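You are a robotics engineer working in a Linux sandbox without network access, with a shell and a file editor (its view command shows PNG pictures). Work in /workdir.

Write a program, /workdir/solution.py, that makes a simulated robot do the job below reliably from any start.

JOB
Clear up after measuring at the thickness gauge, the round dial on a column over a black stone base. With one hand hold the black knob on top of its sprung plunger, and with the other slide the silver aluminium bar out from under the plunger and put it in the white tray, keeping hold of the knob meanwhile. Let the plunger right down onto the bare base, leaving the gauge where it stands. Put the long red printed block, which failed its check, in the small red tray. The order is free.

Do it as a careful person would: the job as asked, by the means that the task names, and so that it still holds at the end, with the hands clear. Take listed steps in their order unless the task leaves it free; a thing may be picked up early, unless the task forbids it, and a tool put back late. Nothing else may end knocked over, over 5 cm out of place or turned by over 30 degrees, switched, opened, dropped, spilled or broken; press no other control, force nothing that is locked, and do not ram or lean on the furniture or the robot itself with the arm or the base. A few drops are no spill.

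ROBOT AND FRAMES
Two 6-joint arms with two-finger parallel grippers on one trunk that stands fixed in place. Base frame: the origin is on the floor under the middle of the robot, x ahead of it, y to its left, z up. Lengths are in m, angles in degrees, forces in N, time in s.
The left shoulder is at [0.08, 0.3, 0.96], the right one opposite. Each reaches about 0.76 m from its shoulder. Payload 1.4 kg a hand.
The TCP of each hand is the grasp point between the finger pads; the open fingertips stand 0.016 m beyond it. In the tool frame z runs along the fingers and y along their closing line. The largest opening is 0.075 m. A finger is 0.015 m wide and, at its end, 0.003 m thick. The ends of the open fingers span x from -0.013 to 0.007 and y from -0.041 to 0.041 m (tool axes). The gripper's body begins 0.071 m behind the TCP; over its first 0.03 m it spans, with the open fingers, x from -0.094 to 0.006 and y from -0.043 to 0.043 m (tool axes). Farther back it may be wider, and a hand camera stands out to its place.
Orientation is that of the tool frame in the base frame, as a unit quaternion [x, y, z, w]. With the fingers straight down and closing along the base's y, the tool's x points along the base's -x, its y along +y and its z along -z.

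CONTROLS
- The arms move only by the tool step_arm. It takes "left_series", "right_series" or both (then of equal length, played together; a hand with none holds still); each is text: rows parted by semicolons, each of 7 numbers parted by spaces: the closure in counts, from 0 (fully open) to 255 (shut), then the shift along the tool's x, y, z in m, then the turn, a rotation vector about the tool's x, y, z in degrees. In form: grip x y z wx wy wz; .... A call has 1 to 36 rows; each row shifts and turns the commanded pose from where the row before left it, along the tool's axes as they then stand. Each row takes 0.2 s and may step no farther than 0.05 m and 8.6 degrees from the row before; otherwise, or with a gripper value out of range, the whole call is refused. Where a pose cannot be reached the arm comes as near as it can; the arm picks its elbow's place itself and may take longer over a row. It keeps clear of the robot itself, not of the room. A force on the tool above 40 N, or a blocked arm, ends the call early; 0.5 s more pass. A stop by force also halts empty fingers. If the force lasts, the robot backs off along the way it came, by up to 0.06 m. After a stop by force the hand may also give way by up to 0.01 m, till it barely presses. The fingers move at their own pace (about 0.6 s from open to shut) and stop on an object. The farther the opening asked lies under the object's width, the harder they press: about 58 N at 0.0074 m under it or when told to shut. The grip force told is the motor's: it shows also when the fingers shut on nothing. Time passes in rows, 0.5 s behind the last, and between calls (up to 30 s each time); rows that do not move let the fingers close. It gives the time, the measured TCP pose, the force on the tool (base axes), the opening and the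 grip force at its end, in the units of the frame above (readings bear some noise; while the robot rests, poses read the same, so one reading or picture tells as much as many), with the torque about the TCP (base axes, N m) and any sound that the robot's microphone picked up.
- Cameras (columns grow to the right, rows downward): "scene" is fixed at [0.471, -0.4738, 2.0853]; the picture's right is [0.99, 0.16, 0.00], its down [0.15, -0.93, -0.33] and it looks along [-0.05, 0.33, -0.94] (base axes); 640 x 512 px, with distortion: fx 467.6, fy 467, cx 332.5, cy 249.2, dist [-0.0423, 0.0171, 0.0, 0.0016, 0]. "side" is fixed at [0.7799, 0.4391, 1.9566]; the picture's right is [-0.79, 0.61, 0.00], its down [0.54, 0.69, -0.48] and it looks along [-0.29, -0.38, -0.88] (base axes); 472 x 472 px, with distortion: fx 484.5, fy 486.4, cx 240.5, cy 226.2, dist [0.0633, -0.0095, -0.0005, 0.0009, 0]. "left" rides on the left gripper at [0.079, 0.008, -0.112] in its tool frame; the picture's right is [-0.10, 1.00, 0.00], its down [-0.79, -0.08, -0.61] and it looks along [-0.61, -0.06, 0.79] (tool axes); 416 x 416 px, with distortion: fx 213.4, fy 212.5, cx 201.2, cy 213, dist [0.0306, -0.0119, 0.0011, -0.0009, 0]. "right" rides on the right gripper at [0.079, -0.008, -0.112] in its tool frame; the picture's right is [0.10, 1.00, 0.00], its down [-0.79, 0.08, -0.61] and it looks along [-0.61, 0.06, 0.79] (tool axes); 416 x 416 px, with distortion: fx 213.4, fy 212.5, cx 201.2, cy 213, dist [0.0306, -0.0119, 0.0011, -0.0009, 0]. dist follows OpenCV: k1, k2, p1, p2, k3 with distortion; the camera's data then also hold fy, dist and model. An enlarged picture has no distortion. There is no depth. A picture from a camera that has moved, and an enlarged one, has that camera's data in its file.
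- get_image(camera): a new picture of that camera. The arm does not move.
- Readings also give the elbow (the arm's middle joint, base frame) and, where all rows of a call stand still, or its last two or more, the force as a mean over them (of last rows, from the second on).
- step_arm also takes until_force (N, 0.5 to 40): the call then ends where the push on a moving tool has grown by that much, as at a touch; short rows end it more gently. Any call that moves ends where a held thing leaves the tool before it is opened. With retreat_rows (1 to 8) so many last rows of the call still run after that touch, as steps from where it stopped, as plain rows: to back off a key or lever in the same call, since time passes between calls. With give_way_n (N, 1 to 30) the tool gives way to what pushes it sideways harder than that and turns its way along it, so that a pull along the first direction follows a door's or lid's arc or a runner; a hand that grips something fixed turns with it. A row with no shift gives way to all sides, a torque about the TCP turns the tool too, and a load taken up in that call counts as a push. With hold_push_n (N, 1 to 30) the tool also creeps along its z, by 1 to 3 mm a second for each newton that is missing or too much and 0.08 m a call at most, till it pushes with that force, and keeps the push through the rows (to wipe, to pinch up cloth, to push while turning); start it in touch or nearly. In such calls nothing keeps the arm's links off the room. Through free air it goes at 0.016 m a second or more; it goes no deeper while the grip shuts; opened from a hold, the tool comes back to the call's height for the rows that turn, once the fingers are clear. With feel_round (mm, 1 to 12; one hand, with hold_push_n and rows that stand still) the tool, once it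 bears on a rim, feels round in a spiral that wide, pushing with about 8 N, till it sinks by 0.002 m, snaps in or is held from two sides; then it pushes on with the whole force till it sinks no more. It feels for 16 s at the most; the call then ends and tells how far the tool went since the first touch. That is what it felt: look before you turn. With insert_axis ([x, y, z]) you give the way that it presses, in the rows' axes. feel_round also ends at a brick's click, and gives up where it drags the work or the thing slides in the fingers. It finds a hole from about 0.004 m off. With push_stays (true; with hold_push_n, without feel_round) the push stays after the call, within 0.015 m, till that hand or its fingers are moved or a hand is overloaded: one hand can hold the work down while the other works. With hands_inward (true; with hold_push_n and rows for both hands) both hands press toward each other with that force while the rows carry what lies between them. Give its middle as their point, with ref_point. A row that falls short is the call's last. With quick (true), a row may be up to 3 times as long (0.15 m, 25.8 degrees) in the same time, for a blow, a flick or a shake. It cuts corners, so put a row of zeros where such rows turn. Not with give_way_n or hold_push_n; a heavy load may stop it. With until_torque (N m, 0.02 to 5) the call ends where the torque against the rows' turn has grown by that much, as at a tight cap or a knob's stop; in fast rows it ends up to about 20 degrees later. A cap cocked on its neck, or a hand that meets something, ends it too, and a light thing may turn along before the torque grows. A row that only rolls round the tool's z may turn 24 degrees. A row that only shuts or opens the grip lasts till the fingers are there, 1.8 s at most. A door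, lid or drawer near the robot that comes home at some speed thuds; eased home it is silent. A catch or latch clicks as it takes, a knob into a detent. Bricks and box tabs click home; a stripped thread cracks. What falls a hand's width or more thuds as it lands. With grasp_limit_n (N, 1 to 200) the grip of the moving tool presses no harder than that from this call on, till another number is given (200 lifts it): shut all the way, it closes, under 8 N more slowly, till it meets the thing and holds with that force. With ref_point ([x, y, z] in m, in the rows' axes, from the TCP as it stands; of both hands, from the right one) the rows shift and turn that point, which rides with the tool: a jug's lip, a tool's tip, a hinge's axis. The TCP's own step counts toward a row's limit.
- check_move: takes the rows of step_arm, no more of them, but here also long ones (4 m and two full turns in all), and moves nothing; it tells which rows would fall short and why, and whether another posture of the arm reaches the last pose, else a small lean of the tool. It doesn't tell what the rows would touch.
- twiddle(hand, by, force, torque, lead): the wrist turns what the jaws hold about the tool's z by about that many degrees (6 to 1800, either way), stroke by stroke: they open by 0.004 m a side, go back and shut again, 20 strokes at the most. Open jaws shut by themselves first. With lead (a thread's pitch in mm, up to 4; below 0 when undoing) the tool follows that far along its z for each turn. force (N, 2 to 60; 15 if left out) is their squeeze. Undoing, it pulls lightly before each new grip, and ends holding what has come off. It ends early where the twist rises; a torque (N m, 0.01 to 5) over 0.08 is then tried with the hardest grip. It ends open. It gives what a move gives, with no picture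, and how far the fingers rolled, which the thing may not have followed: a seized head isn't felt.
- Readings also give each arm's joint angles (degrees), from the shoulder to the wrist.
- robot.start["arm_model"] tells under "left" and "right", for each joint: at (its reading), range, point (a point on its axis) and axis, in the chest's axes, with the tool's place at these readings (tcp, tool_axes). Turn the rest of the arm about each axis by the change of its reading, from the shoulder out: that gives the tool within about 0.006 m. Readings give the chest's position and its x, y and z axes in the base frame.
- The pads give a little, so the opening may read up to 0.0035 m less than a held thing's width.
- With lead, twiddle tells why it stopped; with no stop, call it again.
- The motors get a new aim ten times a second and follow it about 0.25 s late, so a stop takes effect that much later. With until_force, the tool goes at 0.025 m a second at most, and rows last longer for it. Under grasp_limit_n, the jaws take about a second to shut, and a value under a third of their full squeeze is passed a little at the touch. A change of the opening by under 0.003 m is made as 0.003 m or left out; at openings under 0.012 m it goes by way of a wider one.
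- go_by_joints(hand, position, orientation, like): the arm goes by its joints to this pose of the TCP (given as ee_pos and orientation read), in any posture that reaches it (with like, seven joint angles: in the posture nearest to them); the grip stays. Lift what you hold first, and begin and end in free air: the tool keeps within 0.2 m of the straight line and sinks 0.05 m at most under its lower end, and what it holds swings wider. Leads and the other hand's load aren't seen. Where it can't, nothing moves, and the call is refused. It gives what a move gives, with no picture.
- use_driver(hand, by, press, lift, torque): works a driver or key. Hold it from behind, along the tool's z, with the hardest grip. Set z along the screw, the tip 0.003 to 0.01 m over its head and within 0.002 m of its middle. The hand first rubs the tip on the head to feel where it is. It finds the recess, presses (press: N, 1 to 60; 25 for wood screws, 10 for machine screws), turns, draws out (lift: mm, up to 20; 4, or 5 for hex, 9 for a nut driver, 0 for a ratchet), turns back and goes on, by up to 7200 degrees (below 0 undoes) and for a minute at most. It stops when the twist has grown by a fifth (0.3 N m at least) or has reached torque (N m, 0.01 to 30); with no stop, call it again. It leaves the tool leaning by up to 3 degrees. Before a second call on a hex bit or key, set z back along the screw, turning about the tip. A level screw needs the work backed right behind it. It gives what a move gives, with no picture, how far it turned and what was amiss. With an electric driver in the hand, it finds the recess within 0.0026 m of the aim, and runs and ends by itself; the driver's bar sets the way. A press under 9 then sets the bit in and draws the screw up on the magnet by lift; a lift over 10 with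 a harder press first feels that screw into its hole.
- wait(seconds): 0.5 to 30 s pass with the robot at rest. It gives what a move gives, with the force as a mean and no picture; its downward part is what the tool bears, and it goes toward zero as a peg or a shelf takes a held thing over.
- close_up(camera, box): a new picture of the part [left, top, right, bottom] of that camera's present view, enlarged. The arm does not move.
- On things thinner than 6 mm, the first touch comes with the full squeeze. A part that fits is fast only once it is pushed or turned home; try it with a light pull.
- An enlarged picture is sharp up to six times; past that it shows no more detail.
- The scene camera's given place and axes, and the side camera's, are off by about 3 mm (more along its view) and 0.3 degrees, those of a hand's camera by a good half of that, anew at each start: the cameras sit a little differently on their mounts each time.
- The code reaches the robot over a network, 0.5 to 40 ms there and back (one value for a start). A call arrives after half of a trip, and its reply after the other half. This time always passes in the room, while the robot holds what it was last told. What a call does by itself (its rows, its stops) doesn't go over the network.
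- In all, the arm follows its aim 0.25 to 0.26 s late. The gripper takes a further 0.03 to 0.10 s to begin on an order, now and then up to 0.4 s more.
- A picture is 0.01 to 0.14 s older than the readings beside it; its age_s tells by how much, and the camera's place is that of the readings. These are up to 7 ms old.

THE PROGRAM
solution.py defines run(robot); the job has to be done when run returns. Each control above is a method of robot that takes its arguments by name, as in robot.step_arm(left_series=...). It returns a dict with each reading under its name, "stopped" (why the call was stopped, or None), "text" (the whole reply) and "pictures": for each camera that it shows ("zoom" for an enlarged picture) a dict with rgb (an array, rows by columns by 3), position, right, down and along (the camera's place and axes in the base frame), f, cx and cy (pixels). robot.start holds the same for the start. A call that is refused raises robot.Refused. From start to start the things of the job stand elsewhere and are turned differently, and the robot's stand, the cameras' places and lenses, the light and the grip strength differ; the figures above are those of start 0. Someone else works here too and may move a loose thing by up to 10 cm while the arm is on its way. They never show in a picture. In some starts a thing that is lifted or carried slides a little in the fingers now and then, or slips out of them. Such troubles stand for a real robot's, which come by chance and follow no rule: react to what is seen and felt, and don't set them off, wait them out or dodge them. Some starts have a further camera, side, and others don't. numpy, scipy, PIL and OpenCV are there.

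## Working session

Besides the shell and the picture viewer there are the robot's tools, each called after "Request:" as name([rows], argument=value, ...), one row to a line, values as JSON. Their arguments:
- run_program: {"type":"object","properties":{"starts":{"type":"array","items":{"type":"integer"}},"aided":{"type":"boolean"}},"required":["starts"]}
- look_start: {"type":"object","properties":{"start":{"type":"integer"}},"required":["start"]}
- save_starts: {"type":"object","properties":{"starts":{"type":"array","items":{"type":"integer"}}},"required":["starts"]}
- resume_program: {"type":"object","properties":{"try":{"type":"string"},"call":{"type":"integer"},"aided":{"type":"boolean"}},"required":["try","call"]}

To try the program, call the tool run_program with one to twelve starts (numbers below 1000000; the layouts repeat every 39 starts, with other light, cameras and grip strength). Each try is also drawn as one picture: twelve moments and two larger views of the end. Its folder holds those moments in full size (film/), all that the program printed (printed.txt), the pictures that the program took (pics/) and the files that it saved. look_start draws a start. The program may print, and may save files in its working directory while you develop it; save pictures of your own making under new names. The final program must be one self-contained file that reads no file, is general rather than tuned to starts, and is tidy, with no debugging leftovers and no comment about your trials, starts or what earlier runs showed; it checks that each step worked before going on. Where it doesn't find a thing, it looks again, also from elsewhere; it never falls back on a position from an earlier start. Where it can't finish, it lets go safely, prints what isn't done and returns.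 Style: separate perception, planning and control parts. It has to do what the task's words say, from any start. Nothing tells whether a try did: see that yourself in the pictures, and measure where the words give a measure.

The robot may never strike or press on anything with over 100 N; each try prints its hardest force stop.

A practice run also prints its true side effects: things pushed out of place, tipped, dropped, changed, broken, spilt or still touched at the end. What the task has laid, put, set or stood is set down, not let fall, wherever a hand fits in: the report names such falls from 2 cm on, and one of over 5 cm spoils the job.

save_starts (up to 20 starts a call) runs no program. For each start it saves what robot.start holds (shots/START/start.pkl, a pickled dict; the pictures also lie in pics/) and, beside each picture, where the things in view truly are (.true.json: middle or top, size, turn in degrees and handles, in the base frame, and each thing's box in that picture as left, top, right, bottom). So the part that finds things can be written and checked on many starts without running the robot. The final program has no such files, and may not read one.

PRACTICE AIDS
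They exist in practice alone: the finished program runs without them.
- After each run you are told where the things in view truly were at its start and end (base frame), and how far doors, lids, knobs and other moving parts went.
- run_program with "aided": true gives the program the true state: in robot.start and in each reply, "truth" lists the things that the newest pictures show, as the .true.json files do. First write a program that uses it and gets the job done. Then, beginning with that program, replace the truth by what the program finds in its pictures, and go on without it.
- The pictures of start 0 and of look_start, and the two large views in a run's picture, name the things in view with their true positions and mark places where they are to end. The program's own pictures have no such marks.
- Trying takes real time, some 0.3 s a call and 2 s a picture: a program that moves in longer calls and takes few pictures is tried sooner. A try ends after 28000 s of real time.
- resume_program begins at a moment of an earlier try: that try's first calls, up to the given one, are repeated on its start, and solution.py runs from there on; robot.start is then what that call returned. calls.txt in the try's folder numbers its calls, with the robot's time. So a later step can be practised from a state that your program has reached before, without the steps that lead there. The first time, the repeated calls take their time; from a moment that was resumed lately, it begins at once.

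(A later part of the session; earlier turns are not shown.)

Request:
run_program(starts=[856,857,858,859,860,861,862,863,864,865,866,867])

```text
start 856: the program ran to its end; ended at 237 s after 165 calls; force stops 0; side effects: none; picture: runs/066_start856/film.png
truly, at the start (base frame, m): thickness gauge lifting knob middle [0.497, 0.03, 1.087], slid to 0.0195 (shut 0.0, open 0.04); profile offcut middle [0.502, 0.04, 0.91], turned -90.0 degrees; flake tray middle [0.54, 0.391, 0.88], turned -69.0 degrees; rough printed block middle [0.551, -0.156, 0.872], turned -103.0 degrees; red parts tray middle [0.513, -0.452, 0.873], turned 14.0 degrees; thickness gauge middle [0.53, 0.03, 0.975], turned -90.0 degrees; thickness gauge zero button middle [0.48, 0.03, 1.003], slid to -0.0 (shut 0.0, open 0.003); assembly bench prints drawer middle [0.646, -0.42, 0.745], slid to 0.0 (shut 0.0, open 0.33); assembly bench fittings drawer middle [0.646, 0.13, 0.745], slid to 0.0 (shut 0.0, open 0.33); thickness gauge power switch middle [0.56, 0.03, 1.037], turned to -12.0 degrees (shut -12.0, open 12.0); printed gear middle [0.76, 0.32, 0.869], turned -90.0 degrees; ribbon roll middle [0.78, -0.29, 0.881], turned -90.0 degrees; battery cell middle [0.765, -0.41, 0.869], turned -90.0 degrees; ribbon roll middle [0.78, -0.2, 0.881], turned -90.0 degrees; printed knob middle [0.75, -0.12, 0.871], turned -90.0 degrees; printed housing middle [0.78, 0.41, 0.869], turned -90.0 degrees
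truly, at the end (base frame, m): thickness gauge lifting knob middle [0.497, 0.03, 1.067], slid to -0.0 (shut 0.0, open 0.04); profile offcut middle [0.546, 0.395, 0.874], turned -13.0 degrees; flake tray middle [0.54, 0.393, 0.88], turned -68.0 degrees; rough printed block middle [0.516, -0.454, 0.876], turned -76.0 degrees; red parts tray middle [0.517, -0.451, 0.873], turned 12.0 degrees; thickness gauge zero button middle [0.48, 0.03, 1.003], slid to -0.0 (shut 0.0, open 0.003); assembly bench prints drawer middle [0.646, -0.42, 0.745], slid to 0.0 (shut 0.0, open 0.33)
truly, parts that move: thickness gauge lifting knob slides from 0 (shut) to 40 (open) mm: 19.5 at the start, 0 to 31.8 on the way, -0 at the end; thickness gauge zero button slides from 0 (shut) to 3 (open) mm: -0 at the start, -0 to -0 on the way, -0 at the end; assembly bench prints drawer slides from 0 (shut) to 330 (open) mm: 0 at the start, 0 to 0 on the way, 0 at the end; assembly bench fittings drawer slides from 0 (shut) to 330 (open) mm: 0 at the start, 0 to 0 on the way, 0 at the end; thickness gauge power switch turns from -12 (shut) to 12 (open) degrees: -12 at the start, -12 to -12 on the way, -12 at the end; second printed roller bearing slides from 0 (shut) to 6 (open) mm: 0 at the start, 0 to 0 on the way, 0 at the end; first printed roller bearing slides from 0 (shut) to 6 (open) mm: 0 at the start, 0 to 0 on the way, 0 at the end; third printed roller bearing slides from 0 (shut) to 6 (open) mm: 0 at the start, 0 to 0 on the way, 0 at the end

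start 857: the program ran to its end; ended at 297 s after 253 calls; force stops 0; side effects: none; picture: runs/066_start857/film.png
truly, at the start (base frame, m): thickness gauge lifting knob middle [0.547, -0.02, 1.087], slid to 0.0195 (shut 0.0, open 0.04); profile offcut middle [0.552, -0.01, 0.91], turned -90.0 degrees; flake tray middle [0.665, 0.287, 0.88], turned 101.0 degrees; rough printed block middle [0.722, -0.261, 0.872], turned 140.0 degrees; red parts tray middle [0.693, -0.372, 0.873], turned -20.0 degrees; thickness gauge zero button middle [0.53, -0.02, 1.003], slid to -0.0 (shut 0.0, open 0.003); thickness gauge middle [0.58, -0.02, 0.975], turned -90.0 degrees; assembly bench prints drawer middle [0.696, -0.47, 0.745], slid to 0.0 (shut 0.0, open 0.33); thickness gauge power switch middle [0.61, -0.02, 1.037], turned to -12.0 degrees (shut -12.0, open 12.0); assembly bench fittings drawer middle [0.696, 0.08, 0.745], slid to 0.0 (shut 0.0, open 0.33); printed gear middle [0.81, 0.27, 0.869], turned -90.0 degrees; printed knob middle [0.8, -0.17, 0.871], turned -90.0 degrees; ribbon roll middle [0.83, -0.34, 0.881], turned -90.0 degrees; ribbon roll middle [0.83, -0.25, 0.881], turned -90.0 degrees; printed housing middle [0.83, 0.36, 0.869], turned -90.0 degrees; battery cell middle [0.815, -0.46, 0.869], turned -90.0 degrees
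truly, at the end (base frame, m): thickness gauge lifting knob middle [0.547, -0.02, 1.067], slid to -0.0 (shut 0.0, open 0.04); profile offcut middle [0.668, 0.288, 0.874], turned -19.0 degrees; flake tray middle [0.665, 0.287, 0.88], turned 101.0 degrees; rough printed block middle [0.717, -0.377, 0.876], turned 76.0 degrees; red parts tray middle [0.718, -0.377, 0.873], turned -12.0 degrees
truly, parts that move: thickness gauge lifting knob slides from 0 (shut) to 40 (open) mm: 19.5 at the start, -0 to 28 on the way, -0 at the end; thickness gauge zero button slides from 0 (shut) to 3 (open) mm: -0 at the start, -0 to -0 on the way, -0 at the end; assembly bench prints drawer slides from 0 (shut) to 330 (open) mm: 0 at the start, 0 to 0 on the way, 0 at the end; thickness gauge power switch turns from -12 (shut) to 12 (open) degrees: -12 at the start, -12 to -12 on the way, -12 at the end; assembly bench fittings drawer slides from 0 (shut) to 330 (open) mm: 0 at the start, 0 to 0 on the way, 0 at the end; cell tester cradle spring contact slides from 0 (shut) to 5 (open) mm: -0 at the start, -0 to -0 on the way, -0 at the end; tag printer print button slides from 0 (shut) to 3 (open) mm: -0 at the start, -0 to -0 on the way, -0 at the end; tag printer power switch turns from -12 (shut) to 12 (open) degrees: -12 at the start, -12 to -12 on the way, -12 at the end

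start 858: the program ran to its end; ended at 208 s after 160 calls; force stops 0; side effects: none; picture: runs/066_start858/film.png
truly, at the start (base frame, m): thickness gauge lifting knob middle [0.497, -0.02, 1.087], slid to 0.0195 (shut 0.0, open 0.04); profile offcut middle [0.502, -0.01, 0.91], turned -90.0 degrees; flake tray middle [0.555, 0.307, 0.88], turned 165.0 degrees; rough printed block middle [0.493, -0.326, 0.872], turned -7.0 degrees; red parts tray middle [0.586, -0.488, 0.873], turned 111.0 degrees; thickness gauge middle [0.53, -0.02, 0.975], turned -90.0 degrees; thickness gauge zero button middle [0.48, -0.02, 1.003], slid to -0.0 (shut 0.0, open 0.003); assembly bench prints drawer middle [0.646, -0.47, 0.745], slid to 0.0 (shut 0.0, open 0.33); thickness gauge power switch middle [0.56, -0.02, 1.037], turned to -12.0 degrees (shut -12.0, open 12.0); assembly bench fittings drawer middle [0.646, 0.08, 0.745], slid to 0.0 (shut 0.0, open 0.33); printed gear middle [0.76, 0.27, 0.869], turned -90.0 degrees; printed knob middle [0.75, -0.17, 0.871], turned -90.0 degrees; ribbon roll middle [0.78, -0.34, 0.881], turned -90.0 degrees; ribbon roll middle [0.78, -0.25, 0.881], turned -90.0 degrees; printed housing middle [0.78, 0.36, 0.869], turned -90.0 degrees; battery cell middle [0.765, -0.46, 0.869], turned -90.0 degrees
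truly, at the end (base frame, m): thickness gauge lifting knob middle [0.497, -0.02, 1.067], slid to -0.0 (shut 0.0, open 0.04); profile offcut middle [0.558, 0.311, 0.874], turned 42.0 degrees; flake tray middle [0.555, 0.307, 0.88], turned 165.0 degrees; rough printed block middle [0.585, -0.485, 0.876], turned -160.0 degrees; red parts tray middle [0.585, -0.484, 0.873], turned 113.0 degrees; assembly bench prints drawer middle [0.646, -0.47, 0.745], slid to 0.0 (shut 0.0, open 0.33)
truly, parts that move: thickness gauge lifting knob slides from 0 (shut) to 40 (open) mm: 19.5 at the start, -0 to 30.2 on the way, -0 at the end; thickness gauge zero button slides from 0 (shut) to 3 (open) mm: -0 at the start, -0 to -0 on the way, -0 at the end; assembly bench prints drawer slides from 0 (shut) to 330 (open) mm: 0 at the start, 0 to 0 on the way, 0 at the end; thickness gauge power switch turns from -12 (shut) to 12 (open) degrees: -12 at the start, -12 to -12 on the way, -12 at the end; assembly bench fittings drawer slides from 0 (shut) to 330 (open) mm: 0 at the start, 0 to 0 on the way, 0 at the end; tag printer power switch turns from -12 (shut) to 12 (open) degrees: -12 at the start, -12 to -12 on the way, -12 at the end; second printed roller bearing slides from 0 (shut) to 6 (open) mm: 0 at the start, 0 to 0 on the way, 0 at the end; first printed roller bearing slides from 0 (shut) to 6 (open) mm: 0 at the start, 0 to 0 on the way, 0 at the end

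start 859: the program ran to its end; ended at 196 s after 151 calls; force stops 0; side effects: none; picture: runs/066_start859/film.png
truly, at the start (base frame, m): thickness gauge lifting knob middle [0.547, 0.03, 1.087], slid to 0.0195 (shut 0.0, open 0.04); profile offcut middle [0.552, 0.04, 0.91], turned -90.0 degrees; flake tray middle [0.576, 0.287, 0.88], turned 107.0 degrees; rough printed block middle [0.62, -0.092, 0.872], turned -135.0 degrees; red parts tray middle [0.727, -0.277, 0.873], turned -67.0 degrees; thickness gauge zero button middle [0.53, 0.03, 1.003], slid to -0.0 (shut 0.0, open 0.003); thickness gauge middle [0.58, 0.03, 0.975], turned -90.0 degrees; assembly bench prints drawer middle [0.696, -0.42, 0.745], slid to 0.0 (shut 0.0, open 0.33); assembly bench fittings drawer middle [0.696, 0.13, 0.745], slid to 0.0 (shut 0.0, open 0.33); thickness gauge power switch middle [0.61, 0.03, 1.037], turned to -12.0 degrees (shut -12.0, open 12.0); printed gear middle [0.81, 0.32, 0.869], turned -90.0 degrees; battery cell middle [0.815, -0.41, 0.869], turned -90.0 degrees; ribbon roll middle [0.83, -0.29, 0.881], turned -90.0 degrees; printed knob middle [0.8, -0.12, 0.871], turned -90.0 degrees; ribbon roll middle [0.83, -0.2, 0.881], turned -90.0 degrees; printed housing middle [0.83, 0.41, 0.869], turned -90.0 degrees
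truly, at the end (base frame, m): thickness gauge lifting knob middle [0.547, 0.03, 1.067], slid to -0.0 (shut 0.0, open 0.04); profile offcut middle [0.58, 0.286, 0.874], turned -20.0 degrees; flake tray middle [0.576, 0.287, 0.88], turned 107.0 degrees; rough printed block middle [0.728, -0.276, 0.876], turned -158.0 degrees; red parts tray middle [0.727, -0.277, 0.873], turned -67.0 degrees
truly, parts that move: thickness gauge lifting knob slides from 0 (shut) to 40 (open) mm: 19.5 at the start, -0 to 32.4 on the way, -0 at the end; thickness gauge zero button slides from 0 (shut) to 3 (open) mm: -0 at the start, -0 to -0 on the way, -0 at the end; assembly bench prints drawer slides from 0 (shut) to 330 (open) mm: 0 at the start, 0 to 0 on the way, 0 at the end; assembly bench fittings drawer slides from 0 (shut) to 330 (open) mm: 0 at the start, 0 to 0 on the way, 0 at the end; thickness gauge power switch turns from -12 (shut) to 12 (open) degrees: -12 at the start, -12 to -12 on the way, -12 at the end; tag printer print button slides from 0 (shut) to 3 (open) mm: -0 at the start, -0 to -0 on the way, -0 at the end; second printed roller bearing slides from 0 (shut) to 6 (open) mm: 0 at the start, 0 to 0 on the way, 0 at the end; first printed roller bearing slides from 0 (shut) to 6 (open) mm: 0 at the start, 0 to 0 on the way, 0 at the end

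start 860: the program ran to its end; ended at 212 s after 156 calls; force stops 0; side effects: none; picture: runs/066_start860/film.png
truly, at the start (base frame, m): thickness gauge lifting knob middle [0.497, -0.02, 1.087], slid to 0.0195 (shut 0.0, open 0.04); profile offcut middle [0.502, -0.01, 0.91], turned -90.0 degrees; flake tray middle [0.593, 0.198, 0.88], turned 78.0 degrees; rough printed block middle [0.626, -0.275, 0.872], turned 91.0 degrees; red parts tray middle [0.614, -0.405, 0.873], turned 116.0 degrees; thickness gauge middle [0.53, -0.02, 0.975], turned -90.0 degrees; thickness gauge zero button middle [0.48, -0.02, 1.003], slid to -0.0 (shut 0.0, open 0.003); assembly bench prints drawer middle [0.646, -0.47, 0.745], slid to 0.0 (shut 0.0, open 0.33); thickness gauge power switch middle [0.56, -0.02, 1.037], turned to -12.0 degrees (shut -12.0, open 12.0); assembly bench fittings drawer middle [0.646, 0.08, 0.745], slid to 0.0 (shut 0.0, open 0.33); printed gear middle [0.76, 0.27, 0.869], turned -90.0 degrees; printed knob middle [0.75, -0.17, 0.871], turned -90.0 degrees; ribbon roll middle [0.78, -0.34, 0.881], turned -90.0 degrees; ribbon roll middle [0.78, -0.25, 0.881], turned -90.0 degrees; printed housing middle [0.78, 0.36, 0.869], turned -90.0 degrees; battery cell middle [0.765, -0.46, 0.869], turned -90.0 degrees
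truly, at the end (base frame, m): thickness gauge lifting knob middle [0.497, -0.02, 1.067], slid to -0.0 (shut 0.0, open 0.04); profile offcut middle [0.6, 0.197, 0.874], turned 23.0 degrees; flake tray middle [0.593, 0.198, 0.88], turned 78.0 degrees; rough printed block middle [0.61, -0.404, 0.876], turned 28.0 degrees; red parts tray middle [0.613, -0.402, 0.873], turned 117.0 degrees; assembly bench prints drawer middle [0.646, -0.47, 0.745], slid to 0.0 (shut 0.0, open 0.33)
truly, parts that move: thickness gauge lifting knob slides from 0 (shut) to 40 (open) mm: 19.5 at the start, -0 to 33.5 on the way, -0 at the end; thickness gauge zero button slides from 0 (shut) to 3 (open) mm: -0 at the start, -0 to -0 on the way, -0 at the end; assembly bench prints drawer slides from 0 (shut) to 330 (open) mm: 0 at the start, 0 to 0 on the way, 0 at the end; thickness gauge power switch turns from -12 (shut) to 12 (open) degrees: -12 at the start, -12 to -12 on the way, -12 at the end; assembly bench fittings drawer slides from 0 (shut) to 330 (open) mm: 0 at the start, 0 to 0 on the way, 0 at the end; tag printer power switch turns from -12 (shut) to 12 (open) degrees: -12 at the start, -12 to -12 on the way, -12 at the end; second printed roller bearing slides from 0 (shut) to 6 (open) mm: 0 at the start, 0 to 0 on the way, 0 at the end; first printed roller bearing slides from 0 (shut) to 6 (open) mm: 0 at the start, 0 to 0 on the way, 0 at the end

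start 861: the program ran to its end; ended at 207 s after 157 calls; force stops 0; side effects: none; picture: runs/066_start861/film.png
truly, at the start (base frame, m): thickness gauge lifting knob middle [0.497, -0.02, 1.087], slid to 0.0195 (shut 0.0, open 0.04); profile offcut middle [0.502, -0.01, 0.91], turned -90.0 degrees; flake tray middle [0.552, 0.258, 0.88], turned -61.0 degrees; rough printed block middle [0.674, -0.244, 0.872], turned -173.0 degrees; red parts tray middle [0.532, -0.374, 0.873], turned 4.0 degrees; thickness gauge middle [0.53, -0.02, 0.975], turned -90.0 degrees; thickness gauge zero button middle [0.48, -0.02, 1.003], slid to -0.0 (shut 0.0, open 0.003); assembly bench prints drawer middle [0.646, -0.47, 0.745], slid to 0.0 (shut 0.0, open 0.33); assembly bench fittings drawer middle [0.646, 0.08, 0.745], slid to 0.0 (shut 0.0, open 0.33); thickness gauge power switch middle [0.56, -0.02, 1.037], turned to -12.0 degrees (shut -12.0, open 12.0); printed gear middle [0.76, 0.27, 0.869], turned -90.0 degrees; printed knob middle [0.75, -0.17, 0.871], turned -90.0 degrees; ribbon roll middle [0.78, -0.34, 0.881], turned -90.0 degrees; ribbon roll middle [0.78, -0.25, 0.881], turned -90.0 degrees; printed housing middle [0.78, 0.36, 0.869], turned -90.0 degrees; battery cell middle [0.765, -0.46, 0.869], turned -90.0 degrees
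truly, at the end (base frame, m): thickness gauge lifting knob middle [0.497, -0.02, 1.067], slid to -0.0 (shut 0.0, open 0.04); profile offcut middle [0.558, 0.258, 0.874], turned -7.0 degrees; flake tray middle [0.552, 0.258, 0.88], turned -61.0 degrees; rough printed block middle [0.531, -0.37, 0.876], turned 93.0 degrees; red parts tray middle [0.532, -0.374, 0.873], turned 4.0 degrees; assembly bench prints drawer middle [0.646, -0.47, 0.745], slid to 0.0 (shut 0.0, open 0.33)
truly, parts that move: thickness gauge lifting knob slides from 0 (shut) to 40 (open) mm: 19.5 at the start, -0 to 31.6 on the way, -0 at the end; thickness gauge zero button slides from 0 (shut) to 3 (open) mm: -0 at the start, -0 to -0 on the way, -0 at the end; assembly bench prints drawer slides from 0 (shut) to 330 (open) mm: 0 at the start, 0 to 0 on the way, 0 at the end; assembly bench fittings drawer slides from 0 (shut) to 330 (open) mm: 0 at the start, 0 to 0 on the way, 0 at the end; thickness gauge power switch turns from -12 (shut) to 12 (open) degrees: -12 at the start, -12 to -12 on the way, -12 at the end; second printed roller bearing slides from 0 (shut) to 6 (open) mm: 0 at the start, 0 to 0 on the way, 0 at the end; first printed roller bearing slides from 0 (shut) to 6 (open) mm: 0 at the start, 0 to 0 on the way, 0 at the end; third printed roller bearing slides from 0 (shut) to 6 (open) mm: 0 at the start, 0 to 0 on the way, 0 at the end

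start 862: the program ran to its end; ended at 454 s after 322 calls; force stops 0; side effects: none; picture: runs/066_start862/film.png
truly, at the start (base frame, m): thickness gauge lifting knob middle [0.547, -0.32, 1.087], slid to 0.0195 (shut 0.0, open 0.04); profile offcut middle [0.552, -0.31, 0.91], turned -90.0 degrees; flake tray middle [0.699, -0.152, 0.88], turned -23.0 degrees; rough printed block middle [0.622, -0.587, 0.872], turned 72.0 degrees; red parts tray middle [0.621, -0.712, 0.873], turned 180.0 degrees; thickness gauge zero button middle [0.53, -0.32, 1.003], slid to -0.0 (shut 0.0, open 0.003); thickness gauge middle [0.58, -0.32, 0.975], turned -90.0 degrees; assembly bench swatches drawer middle [0.696, 0.33, 0.745], slid to 0.0 (shut 0.0, open 0.33); thickness gauge power switch middle [0.61, -0.32, 1.037], turned to -12.0 degrees (shut -12.0, open 12.0); flexible printed bumper middle [0.8, 0.27, 0.87]; assembly bench fittings drawer middle [0.696, -0.22, 0.745], slid to 0.0 (shut 0.0, open 0.33)
truly, at the end (base frame, m): thickness gauge lifting knob middle [0.547, -0.32, 1.067], slid to -0.0 (shut 0.0, open 0.04); profile offcut middle [0.704, -0.151, 0.874], turned -86.0 degrees; flake tray middle [0.697, -0.151, 0.88], turned -22.0 degrees; rough printed block middle [0.619, -0.712, 0.876], turned 85.0 degrees; red parts tray middle [0.618, -0.713, 0.873], turned 177.0 degrees; thickness gauge zero button middle [0.53, -0.32, 1.003], slid to -0.0 (shut 0.0, open 0.003); thickness gauge middle [0.58, -0.32, 0.975], turned -90.0 degrees; thickness gauge power switch middle [0.61, -0.32, 1.037], turned to -12.0 degrees (shut -12.0, open 12.0)
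truly, parts that move: thickness gauge lifting knob slides from 0 (shut) to 40 (open) mm: 19.5 at the start, -0 to 34.2 on the way, -0 at the end; thickness gauge zero button slides from 0 (shut) to 3 (open) mm: -0 at the start, -0 to -0 on the way, -0 at the end; assembly bench swatches drawer slides from 0 (shut) to 330 (open) mm: 0 at the start, 0 to 0 on the way, 0 at the end; thickness gauge power switch turns from -12 (shut) to 12 (open) degrees: -12 at the start, -12 to -12 on the way, -12 at the end; assembly bench fittings drawer slides from 0 (shut) to 330 (open) mm: 0 at the start, 0 to 0 on the way, 0 at the end; assembly bench prints drawer slides from 0 (shut) to 330 (open) mm: 0 at the start, 0 to 0 on the way, 0 at the end; cell tester cradle spring contact slides from 0 (shut) to 5 (open) mm: -0 at the start, -0 to -0 on the way, -0 at the end; second printed roller bearing slides from 0 (shut) to 6 (open) mm: 0 at the start, 0 to 0 on the way, 0 at the end

start 863: the program ran to its end; ended at 228 s after 161 calls; force stops 0; side effects: none; picture: runs/066_start863/film.png
truly, at the start (base frame, m): thickness gauge lifting knob middle [0.497, 0.08, 1.087], slid to 0.0195 (shut 0.0, open 0.04); profile offcut middle [0.502, 0.09, 0.91], turned -90.0 degrees; flake tray middle [0.563, 0.304, 0.88], turned 153.0 degrees; rough printed block middle [0.566, -0.276, 0.872], turned 180.0 degrees; red parts tray middle [0.483, -0.324, 0.873], turned 174.0 degrees; thickness gauge middle [0.53, 0.08, 0.975], turned -90.0 degrees; assembly bench prints drawer middle [0.646, -0.37, 0.745], slid to 0.0 (shut 0.0, open 0.33); assembly bench fittings drawer middle [0.646, 0.18, 0.745], slid to 0.0 (shut 0.0, open 0.33); thickness gauge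 power switch middle [0.56, 0.08, 1.037], turned to -12.0 degrees (shut -12.0, open 12.0); printed gear middle [0.76, 0.37, 0.869], turned -90.0 degrees; battery cell middle [0.765, -0.36, 0.869], turned -90.0 degrees; ribbon roll middle [0.78, -0.24, 0.881], turned -90.0 degrees; printed bracket middle [0.75, 0.12, 0.877], turned -90.0 degrees; first printed roller bearing middle [0.79, 0.28, 0.879], slid to 0.0 (shut 0.0, open 0.006); printed roller middle [0.79, 0.28, 0.868], turned -90.0 degrees; battery cell middle [0.765, -0.45, 0.869], turned -90.0 degrees
truly, at the end (base frame, m): thickness gauge lifting knob middle [0.497, 0.08, 1.067], slid to -0.0 (shut 0.0, open 0.04); profile offcut middle [0.567, 0.306, 0.874], turned 31.0 degrees; flake tray middle [0.563, 0.304, 0.88], turned 153.0 degrees; rough printed block middle [0.489, -0.323, 0.876], turned 84.0 degrees; red parts tray middle [0.49, -0.325, 0.873], turned 177.0 degrees; thickness gauge middle [0.53, 0.08, 0.975], turned -90.0 degrees; thickness gauge power switch middle [0.56, 0.08, 1.037], turned to -12.0 degrees (shut -12.0, open 12.0); assembly bench prints drawer middle [0.646, -0.37, 0.745], slid to 0.0 (shut 0.0, open 0.33)
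truly, parts that move: thickness gauge lifting knob slides from 0 (shut) to 40 (open) mm: 19.5 at the start, -0 to 32.1 on the way, -0 at the end; assembly bench prints drawer slides from 0 (shut) to 330 (open) mm: 0 at the start, 0 to 0 on the way, 0 at the end; assembly bench fittings drawer slides from 0 (shut) to 330 (open) mm: 0 at the start, 0 to 0 on the way, 0 at the end; thickness gauge power switch turns from -12 (shut) to 12 (open) degrees: -12 at the start, -12 to -12 on the way, -12 at the end; first printed roller bearing slides from 0 (shut) to 6 (open) mm: 0 at the start, 0 to 0 on the way, 0 at the end; second printed roller bearing slides from 0 (shut) to 6 (open) mm: 0 at the start, 0 to 0 on the way, 0 at the end; thickness gauge zero button slides from 0 (shut) to 3 (open) mm: -0 at the start, -0 to -0 on the way, -0 at the end; third printed roller bearing slides from 0 (shut) to 6 (open) mm: 0 at the start, 0 to 0 on the way, 0 at the end

start 864: the program ran to its end; ended at 192 s after 158 calls; force stops 0; side effects: none; picture: runs/066_start864/film.png
truly, at the start (base frame, m): thickness gauge lifting knob middle [0.497, 0.08, 1.087], slid to 0.0195 (shut 0.0, open 0.04); profile offcut middle [0.502, 0.09, 0.91], turned -90.0 degrees; flake tray middle [0.562, 0.278, 0.88], turned -12.0 degrees; rough printed block middle [0.509, -0.079, 0.872], turned 138.0 degrees; red parts tray middle [0.6, -0.394, 0.873], turned -129.0 degrees; thickness gauge middle [0.53, 0.08, 0.975], turned -90.0 degrees; thickness gauge zero button middle [0.48, 0.08, 1.003], slid to -0.0 (shut 0.0, open 0.003); assembly bench prints drawer middle [0.646, -0.37, 0.745], slid to 0.0 (shut 0.0, open 0.33); assembly bench fittings drawer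 middle [0.646, 0.18, 0.745], slid to 0.0 (shut 0.0, open 0.33); thickness gauge power switch middle [0.56, 0.08, 1.037], turned to -12.0 degrees (shut -12.0, open 12.0); printed gear middle [0.76, 0.37, 0.869], turned -90.0 degrees; battery cell middle [0.765, -0.36, 0.869], turned -90.0 degrees; ribbon roll middle [0.78, -0.24, 0.881], turned -90.0 degrees; printed bracket middle [0.75, 0.12, 0.877], turned -90.0 degrees; first printed roller bearing middle [0.79, 0.28, 0.879], slid to 0.0 (shut 0.0, open 0.006); printed roller middle [0.79, 0.28, 0.868], turned -90.0 degrees
truly, at the end (base frame, m): thickness gauge lifting knob middle [0.497, 0.08, 1.067], slid to -0.0 (shut 0.0, open 0.04); profile offcut middle [0.564, 0.282, 0.874], turned 42.0 degrees; flake tray middle [0.562, 0.278, 0.88], turned -12.0 degrees; rough printed block middle [0.597, -0.397, 0.876], turned 139.0 degrees; red parts tray middle [0.597, -0.398, 0.873], turned -131.0 degrees; thickness gauge zero button middle [0.48, 0.08, 1.003], slid to -0.0 (shut 0.0, open 0.003); thickness gauge middle [0.53, 0.08, 0.975], turned -90.0 degrees; thickness gauge power switch middle [0.56, 0.08, 1.037], turned to -12.0 degrees (shut -12.0, open 12.0)
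truly, parts that move: thickness gauge lifting knob slides from 0 (shut) to 40 (open) mm: 19.5 at the start, -0 to 32.7 on the way, -0 at the end; thickness gauge zero button slides from 0 (shut) to 3 (open) mm: -0 at the start, -0 to -0 on the way, -0 at the end; assembly bench prints drawer slides from 0 (shut) to 330 (open) mm: 0 at the start, 0 to 0 on the way, 0 at the end; assembly bench fittings drawer slides from 0 (shut) to 330 (open) mm: 0 at the start, 0 to 0 on the way, 0 at the end; thickness gauge power switch turns from -12 (shut) to 12 (open) degrees: -12 at the start, -12 to -12 on the way, -12 at the end; first printed roller bearing slides from 0 (shut) to 6 (open) mm: 0 at the start, 0 to 0 on the way, 0 at the end; second printed roller bearing slides from 0 (shut) to 6 (open) mm: 0 at the start, 0 to 0 on the way, 0 at the end; third printed roller bearing slides from 0 (shut) to 6 (open) mm: 0 at the start, 0 to 0 on the way, 0 at the end

start 865: the program ran to its end; ended at 395 s after 280 calls; force stops 0; side effects: none; picture: runs/066_start865/film.png
truly, at the start (base frame, m): thickness gauge lifting knob middle [0.497, -0.37, 1.087], slid to 0.0195 (shut 0.0, open 0.04); profile offcut middle [0.502, -0.36, 0.91], turned -90.0 degrees; flake tray middle [0.656, -0.219, 0.88], turned 177.0 degrees; rough printed block middle [0.665, -0.595, 0.872], turned -144.0 degrees; red parts tray middle [0.596, -0.72, 0.873], turned -164.0 degrees; assembly bench swatches drawer middle [0.646, 0.28, 0.745], slid to 0.0 (shut 0.0, open 0.33); flexible printed bumper middle [0.75, 0.32, 0.87]; flexible printed bumper middle [0.75, 0.22, 0.87]; thickness gauge zero button middle [0.48, -0.37, 1.003], slid to -0.0 (shut 0.0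, open 0.003); thickness gauge middle [0.53, -0.37, 0.975], turned -90.0 degrees; printed housing middle [0.79, 0.1, 0.869], turned -90.0 degrees; spool rewinder crank middle [0.835, 0.287, 0.934], turned to 0.0 degrees (shut 0.0, open 360.0)
truly, at the end (base frame, m): thickness gauge lifting knob middle [0.497, -0.37, 1.067], slid to -0.0 (shut 0.0, open 0.04); profile offcut middle [0.661, -0.222, 0.874], turned -56.0 degrees; flake tray middle [0.657, -0.219, 0.88], turned 177.0 degrees; rough printed block middle [0.684, -0.507, 0.872], turned -144.0 degrees; red parts tray middle [0.596, -0.72, 0.873], turned -164.0 degrees; thickness gauge zero button middle [0.48, -0.37, 1.003], slid to -0.0 (shut 0.0, open 0.003); thickness gauge middle [0.53, -0.37, 0.975], turned -90.0 degrees; thickness gauge power switch middle [0.56, -0.37, 1.037], turned to -12.0 degrees (shut -12.0, open 12.0)
truly, parts that move: thickness gauge lifting knob slides from 0 (shut) to 40 (open) mm: 19.5 at the start, 0 to 34 on the way, -0 at the end; assembly bench swatches drawer slides from 0 (shut) to 330 (open) mm: 0 at the start, 0 to 0 on the way, 0 at the end; thickness gauge zero button slides from 0 (shut) to 3 (open) mm: -0 at the start, -0 to -0 on the way, -0 at the end; spool rewinder crank turns from 0 (shut) to 360 (open) degrees: 0 at the start, 0 to 0 on the way, 0 at the end; thickness gauge power switch turns from -12 (shut) to 12 (open) degrees: -12 at the start, -12 to -12 on the way, -12 at the end; assembly bench fittings drawer slides from 0 (shut) to 330 (open) mm: 0 at the start, 0 to 0 on the way, 0 at the end; second printed roller bearing slides from 0 (shut) to 6 (open) mm: 0 at the start, 0 to 0 on the way, 0 at the end; first printed roller bearing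 slides from 0 (shut) to 6 (open) mm: 0 at the start, 0 to 0 on the way, 0 at the end
Not done: putting the block in the red tray, because the block is out of reach.

start 866: the program ran to its end; ended at 204 s after 165 calls; force stops 0; side effects: none; picture: runs/066_start866/film.png
truly, at the start (base frame, m): thickness gauge lifting knob middle [0.497, 0.03, 1.087], slid to 0.0195 (shut 0.0, open 0.04); profile offcut middle [0.502, 0.04, 0.91], turned -90.0 degrees; flake tray middle [0.586, 0.23, 0.88], turned -61.0 degrees; rough printed block middle [0.529, -0.163, 0.872], turned 106.0 degrees; red parts tray middle [0.586, -0.379, 0.873], turned -69.0 degrees; thickness gauge middle [0.53, 0.03, 0.975], turned -90.0 degrees; thickness gauge zero button middle [0.48, 0.03, 1.003], slid to -0.0 (shut 0.0, open 0.003); assembly bench prints drawer middle [0.646, -0.42, 0.745], slid to 0.0 (shut 0.0, open 0.33); assembly bench fittings drawer middle [0.646, 0.13, 0.745], slid to 0.0 (shut 0.0, open 0.33); thickness gauge power switch middle [0.56, 0.03, 1.037], turned to -12.0 degrees (shut -12.0, open 12.0); printed gear middle [0.76, 0.32, 0.869], turned -90.0 degrees; ribbon roll middle [0.78, -0.29, 0.881], turned -90.0 degrees; battery cell middle [0.765, -0.41, 0.869], turned -90.0 degrees; ribbon roll middle [0.78, -0.2, 0.881], turned -90.0 degrees; printed knob middle [0.75, -0.12, 0.871], turned -90.0 degrees; printed housing middle [0.78, 0.41, 0.869], turned -90.0 degrees
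truly, at the end (base frame, m): thickness gauge lifting knob middle [0.497, 0.03, 1.067], slid to -0.0 (shut 0.0, open 0.04); profile offcut middle [0.589, 0.231, 0.874], turned -6.0 degrees; flake tray middle [0.586, 0.23, 0.88], turned -61.0 degrees; rough printed block middle [0.587, -0.374, 0.876], turned 23.0 degrees; red parts tray middle [0.585, -0.374, 0.873], turned -66.0 degrees; assembly bench prints drawer middle [0.646, -0.42, 0.745], slid to 0.0 (shut 0.0, open 0.33); thickness gauge zero button middle [0.48, 0.03, 1.003], slid to -0.0 (shut 0.0, open 0.003)
truly, parts that move: thickness gauge lifting knob slides from 0 (shut) to 40 (open) mm: 19.5 at the start, -0 to 34.1 on the way, -0 at the end; thickness gauge zero button slides from 0 (shut) to 3 (open) mm: -0 at the start, -0 to -0 on the way, -0 at the end; assembly bench prints drawer slides from 0 (shut) to 330 (open) mm: 0 at the start, 0 to 0 on the way, 0 at the end; assembly bench fittings drawer slides from 0 (shut) to 330 (open) mm: 0 at the start, 0 to 0 on the way, 0 at the end; thickness gauge power switch turns from -12 (shut) to 12 (open) degrees: -12 at the start, -12 to -12 on the way, -12 at the end; cell tester cradle spring contact slides from 0 (shut) to 5 (open) mm: -0 at the start, -0 to -0 on the way, -0 at the end; second printed roller bearing slides from 0 (shut) to 6 (open) mm: 0 at the start, 0 to 0 on the way, 0 at the end; first printed roller bearing slides from 0 (shut) to 6 (open) mm: 0 at the start, 0 to 0 on the way, 0 at the end

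start 867: the program ran to its end; ended at 300 s after 199 calls; force stops 0; side effects: none; picture: runs/066_start867/film.png
truly, at the start (base frame, m): thickness gauge lifting knob middle [0.497, 0.03, 1.087], slid to 0.0195 (shut 0.0, open 0.04); profile offcut middle [0.502, 0.04, 0.91], turned -90.0 degrees; flake tray middle [0.597, 0.24, 0.88], turned -29.0 degrees; rough printed block middle [0.59, -0.21, 0.872], turned 160.0 degrees; red parts tray middle [0.544, -0.462, 0.873], turned 17.0 degrees; thickness gauge middle [0.53, 0.03, 0.975], turned -90.0 degrees; assembly bench prints drawer middle [0.646, -0.42, 0.745], slid to 0.0 (shut 0.0, open 0.33); assembly bench fittings drawer middle [0.646, 0.13, 0.745], slid to 0.0 (shut 0.0, open 0.33); thickness gauge power switch middle [0.56, 0.03, 1.037], turned to -12.0 degrees (shut -12.0, open 12.0); printed gear middle [0.76, 0.32, 0.869], turned -90.0 degrees; ribbon roll middle [0.78, -0.29, 0.881], turned -90.0 degrees; battery cell middle [0.765, -0.41, 0.869], turned -90.0 degrees; ribbon roll middle [0.78, -0.2, 0.881], turned -90.0 degrees; printed knob middle [0.75, -0.12, 0.871], turned -90.0 degrees; printed housing middle [0.78, 0.41, 0.869], turned -90.0 degrees; first printed roller bearing middle [0.79, 0.23, 0.879], slid to 0.0 (shut 0.0, open 0.006)
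truly, at the end (base frame, m): thickness gauge lifting knob middle [0.497, 0.03, 1.067], slid to -0.0 (shut 0.0, open 0.04); profile offcut middle [0.6, 0.242, 0.874], turned 32.0 degrees; flake tray middle [0.597, 0.24, 0.88], turned -29.0 degrees; rough printed block middle [0.541, -0.459, 0.876], turned 104.0 degrees; red parts tray middle [0.54, -0.464, 0.873], turned 15.0 degrees; assembly bench prints drawer middle [0.646, -0.42, 0.745], slid to 0.0 (shut 0.0, open 0.33)
truly, parts that move: thickness gauge lifting knob slides from 0 (shut) to 40 (open) mm: 19.5 at the start, -0 to 31.6 on the way, -0 at the end; assembly bench prints drawer slides from 0 (shut) to 330 (open) mm: 0 at the start, 0 to 0 on the way, 0 at the end; assembly bench fittings drawer slides from 0 (shut) to 330 (open) mm: 0 at the start, 0 to 0 on the way, 0 at the end; thickness gauge power switch turns from -12 (shut) to 12 (open) degrees: -12 at the start, -12 to -12 on the way, -12 at the end; first printed roller bearing slides from 0 (shut) to 6 (open) mm: 0 at the start, 0 to 0 on the way, 0 at the end; thickness gauge zero button slides from 0 (shut) to 3 (open) mm: -0 at the start, -0 to -0 on the way, -0 at the end; second printed roller bearing slides from 0 (shut) to 6 (open) mm: 0 at the start, 0 to 0 on the way, 0 at the end; third printed roller bearing slides from 0 (shut) to 6 (open) mm: 0 at the start, 0 to 0 on the way, 0 at the end
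```

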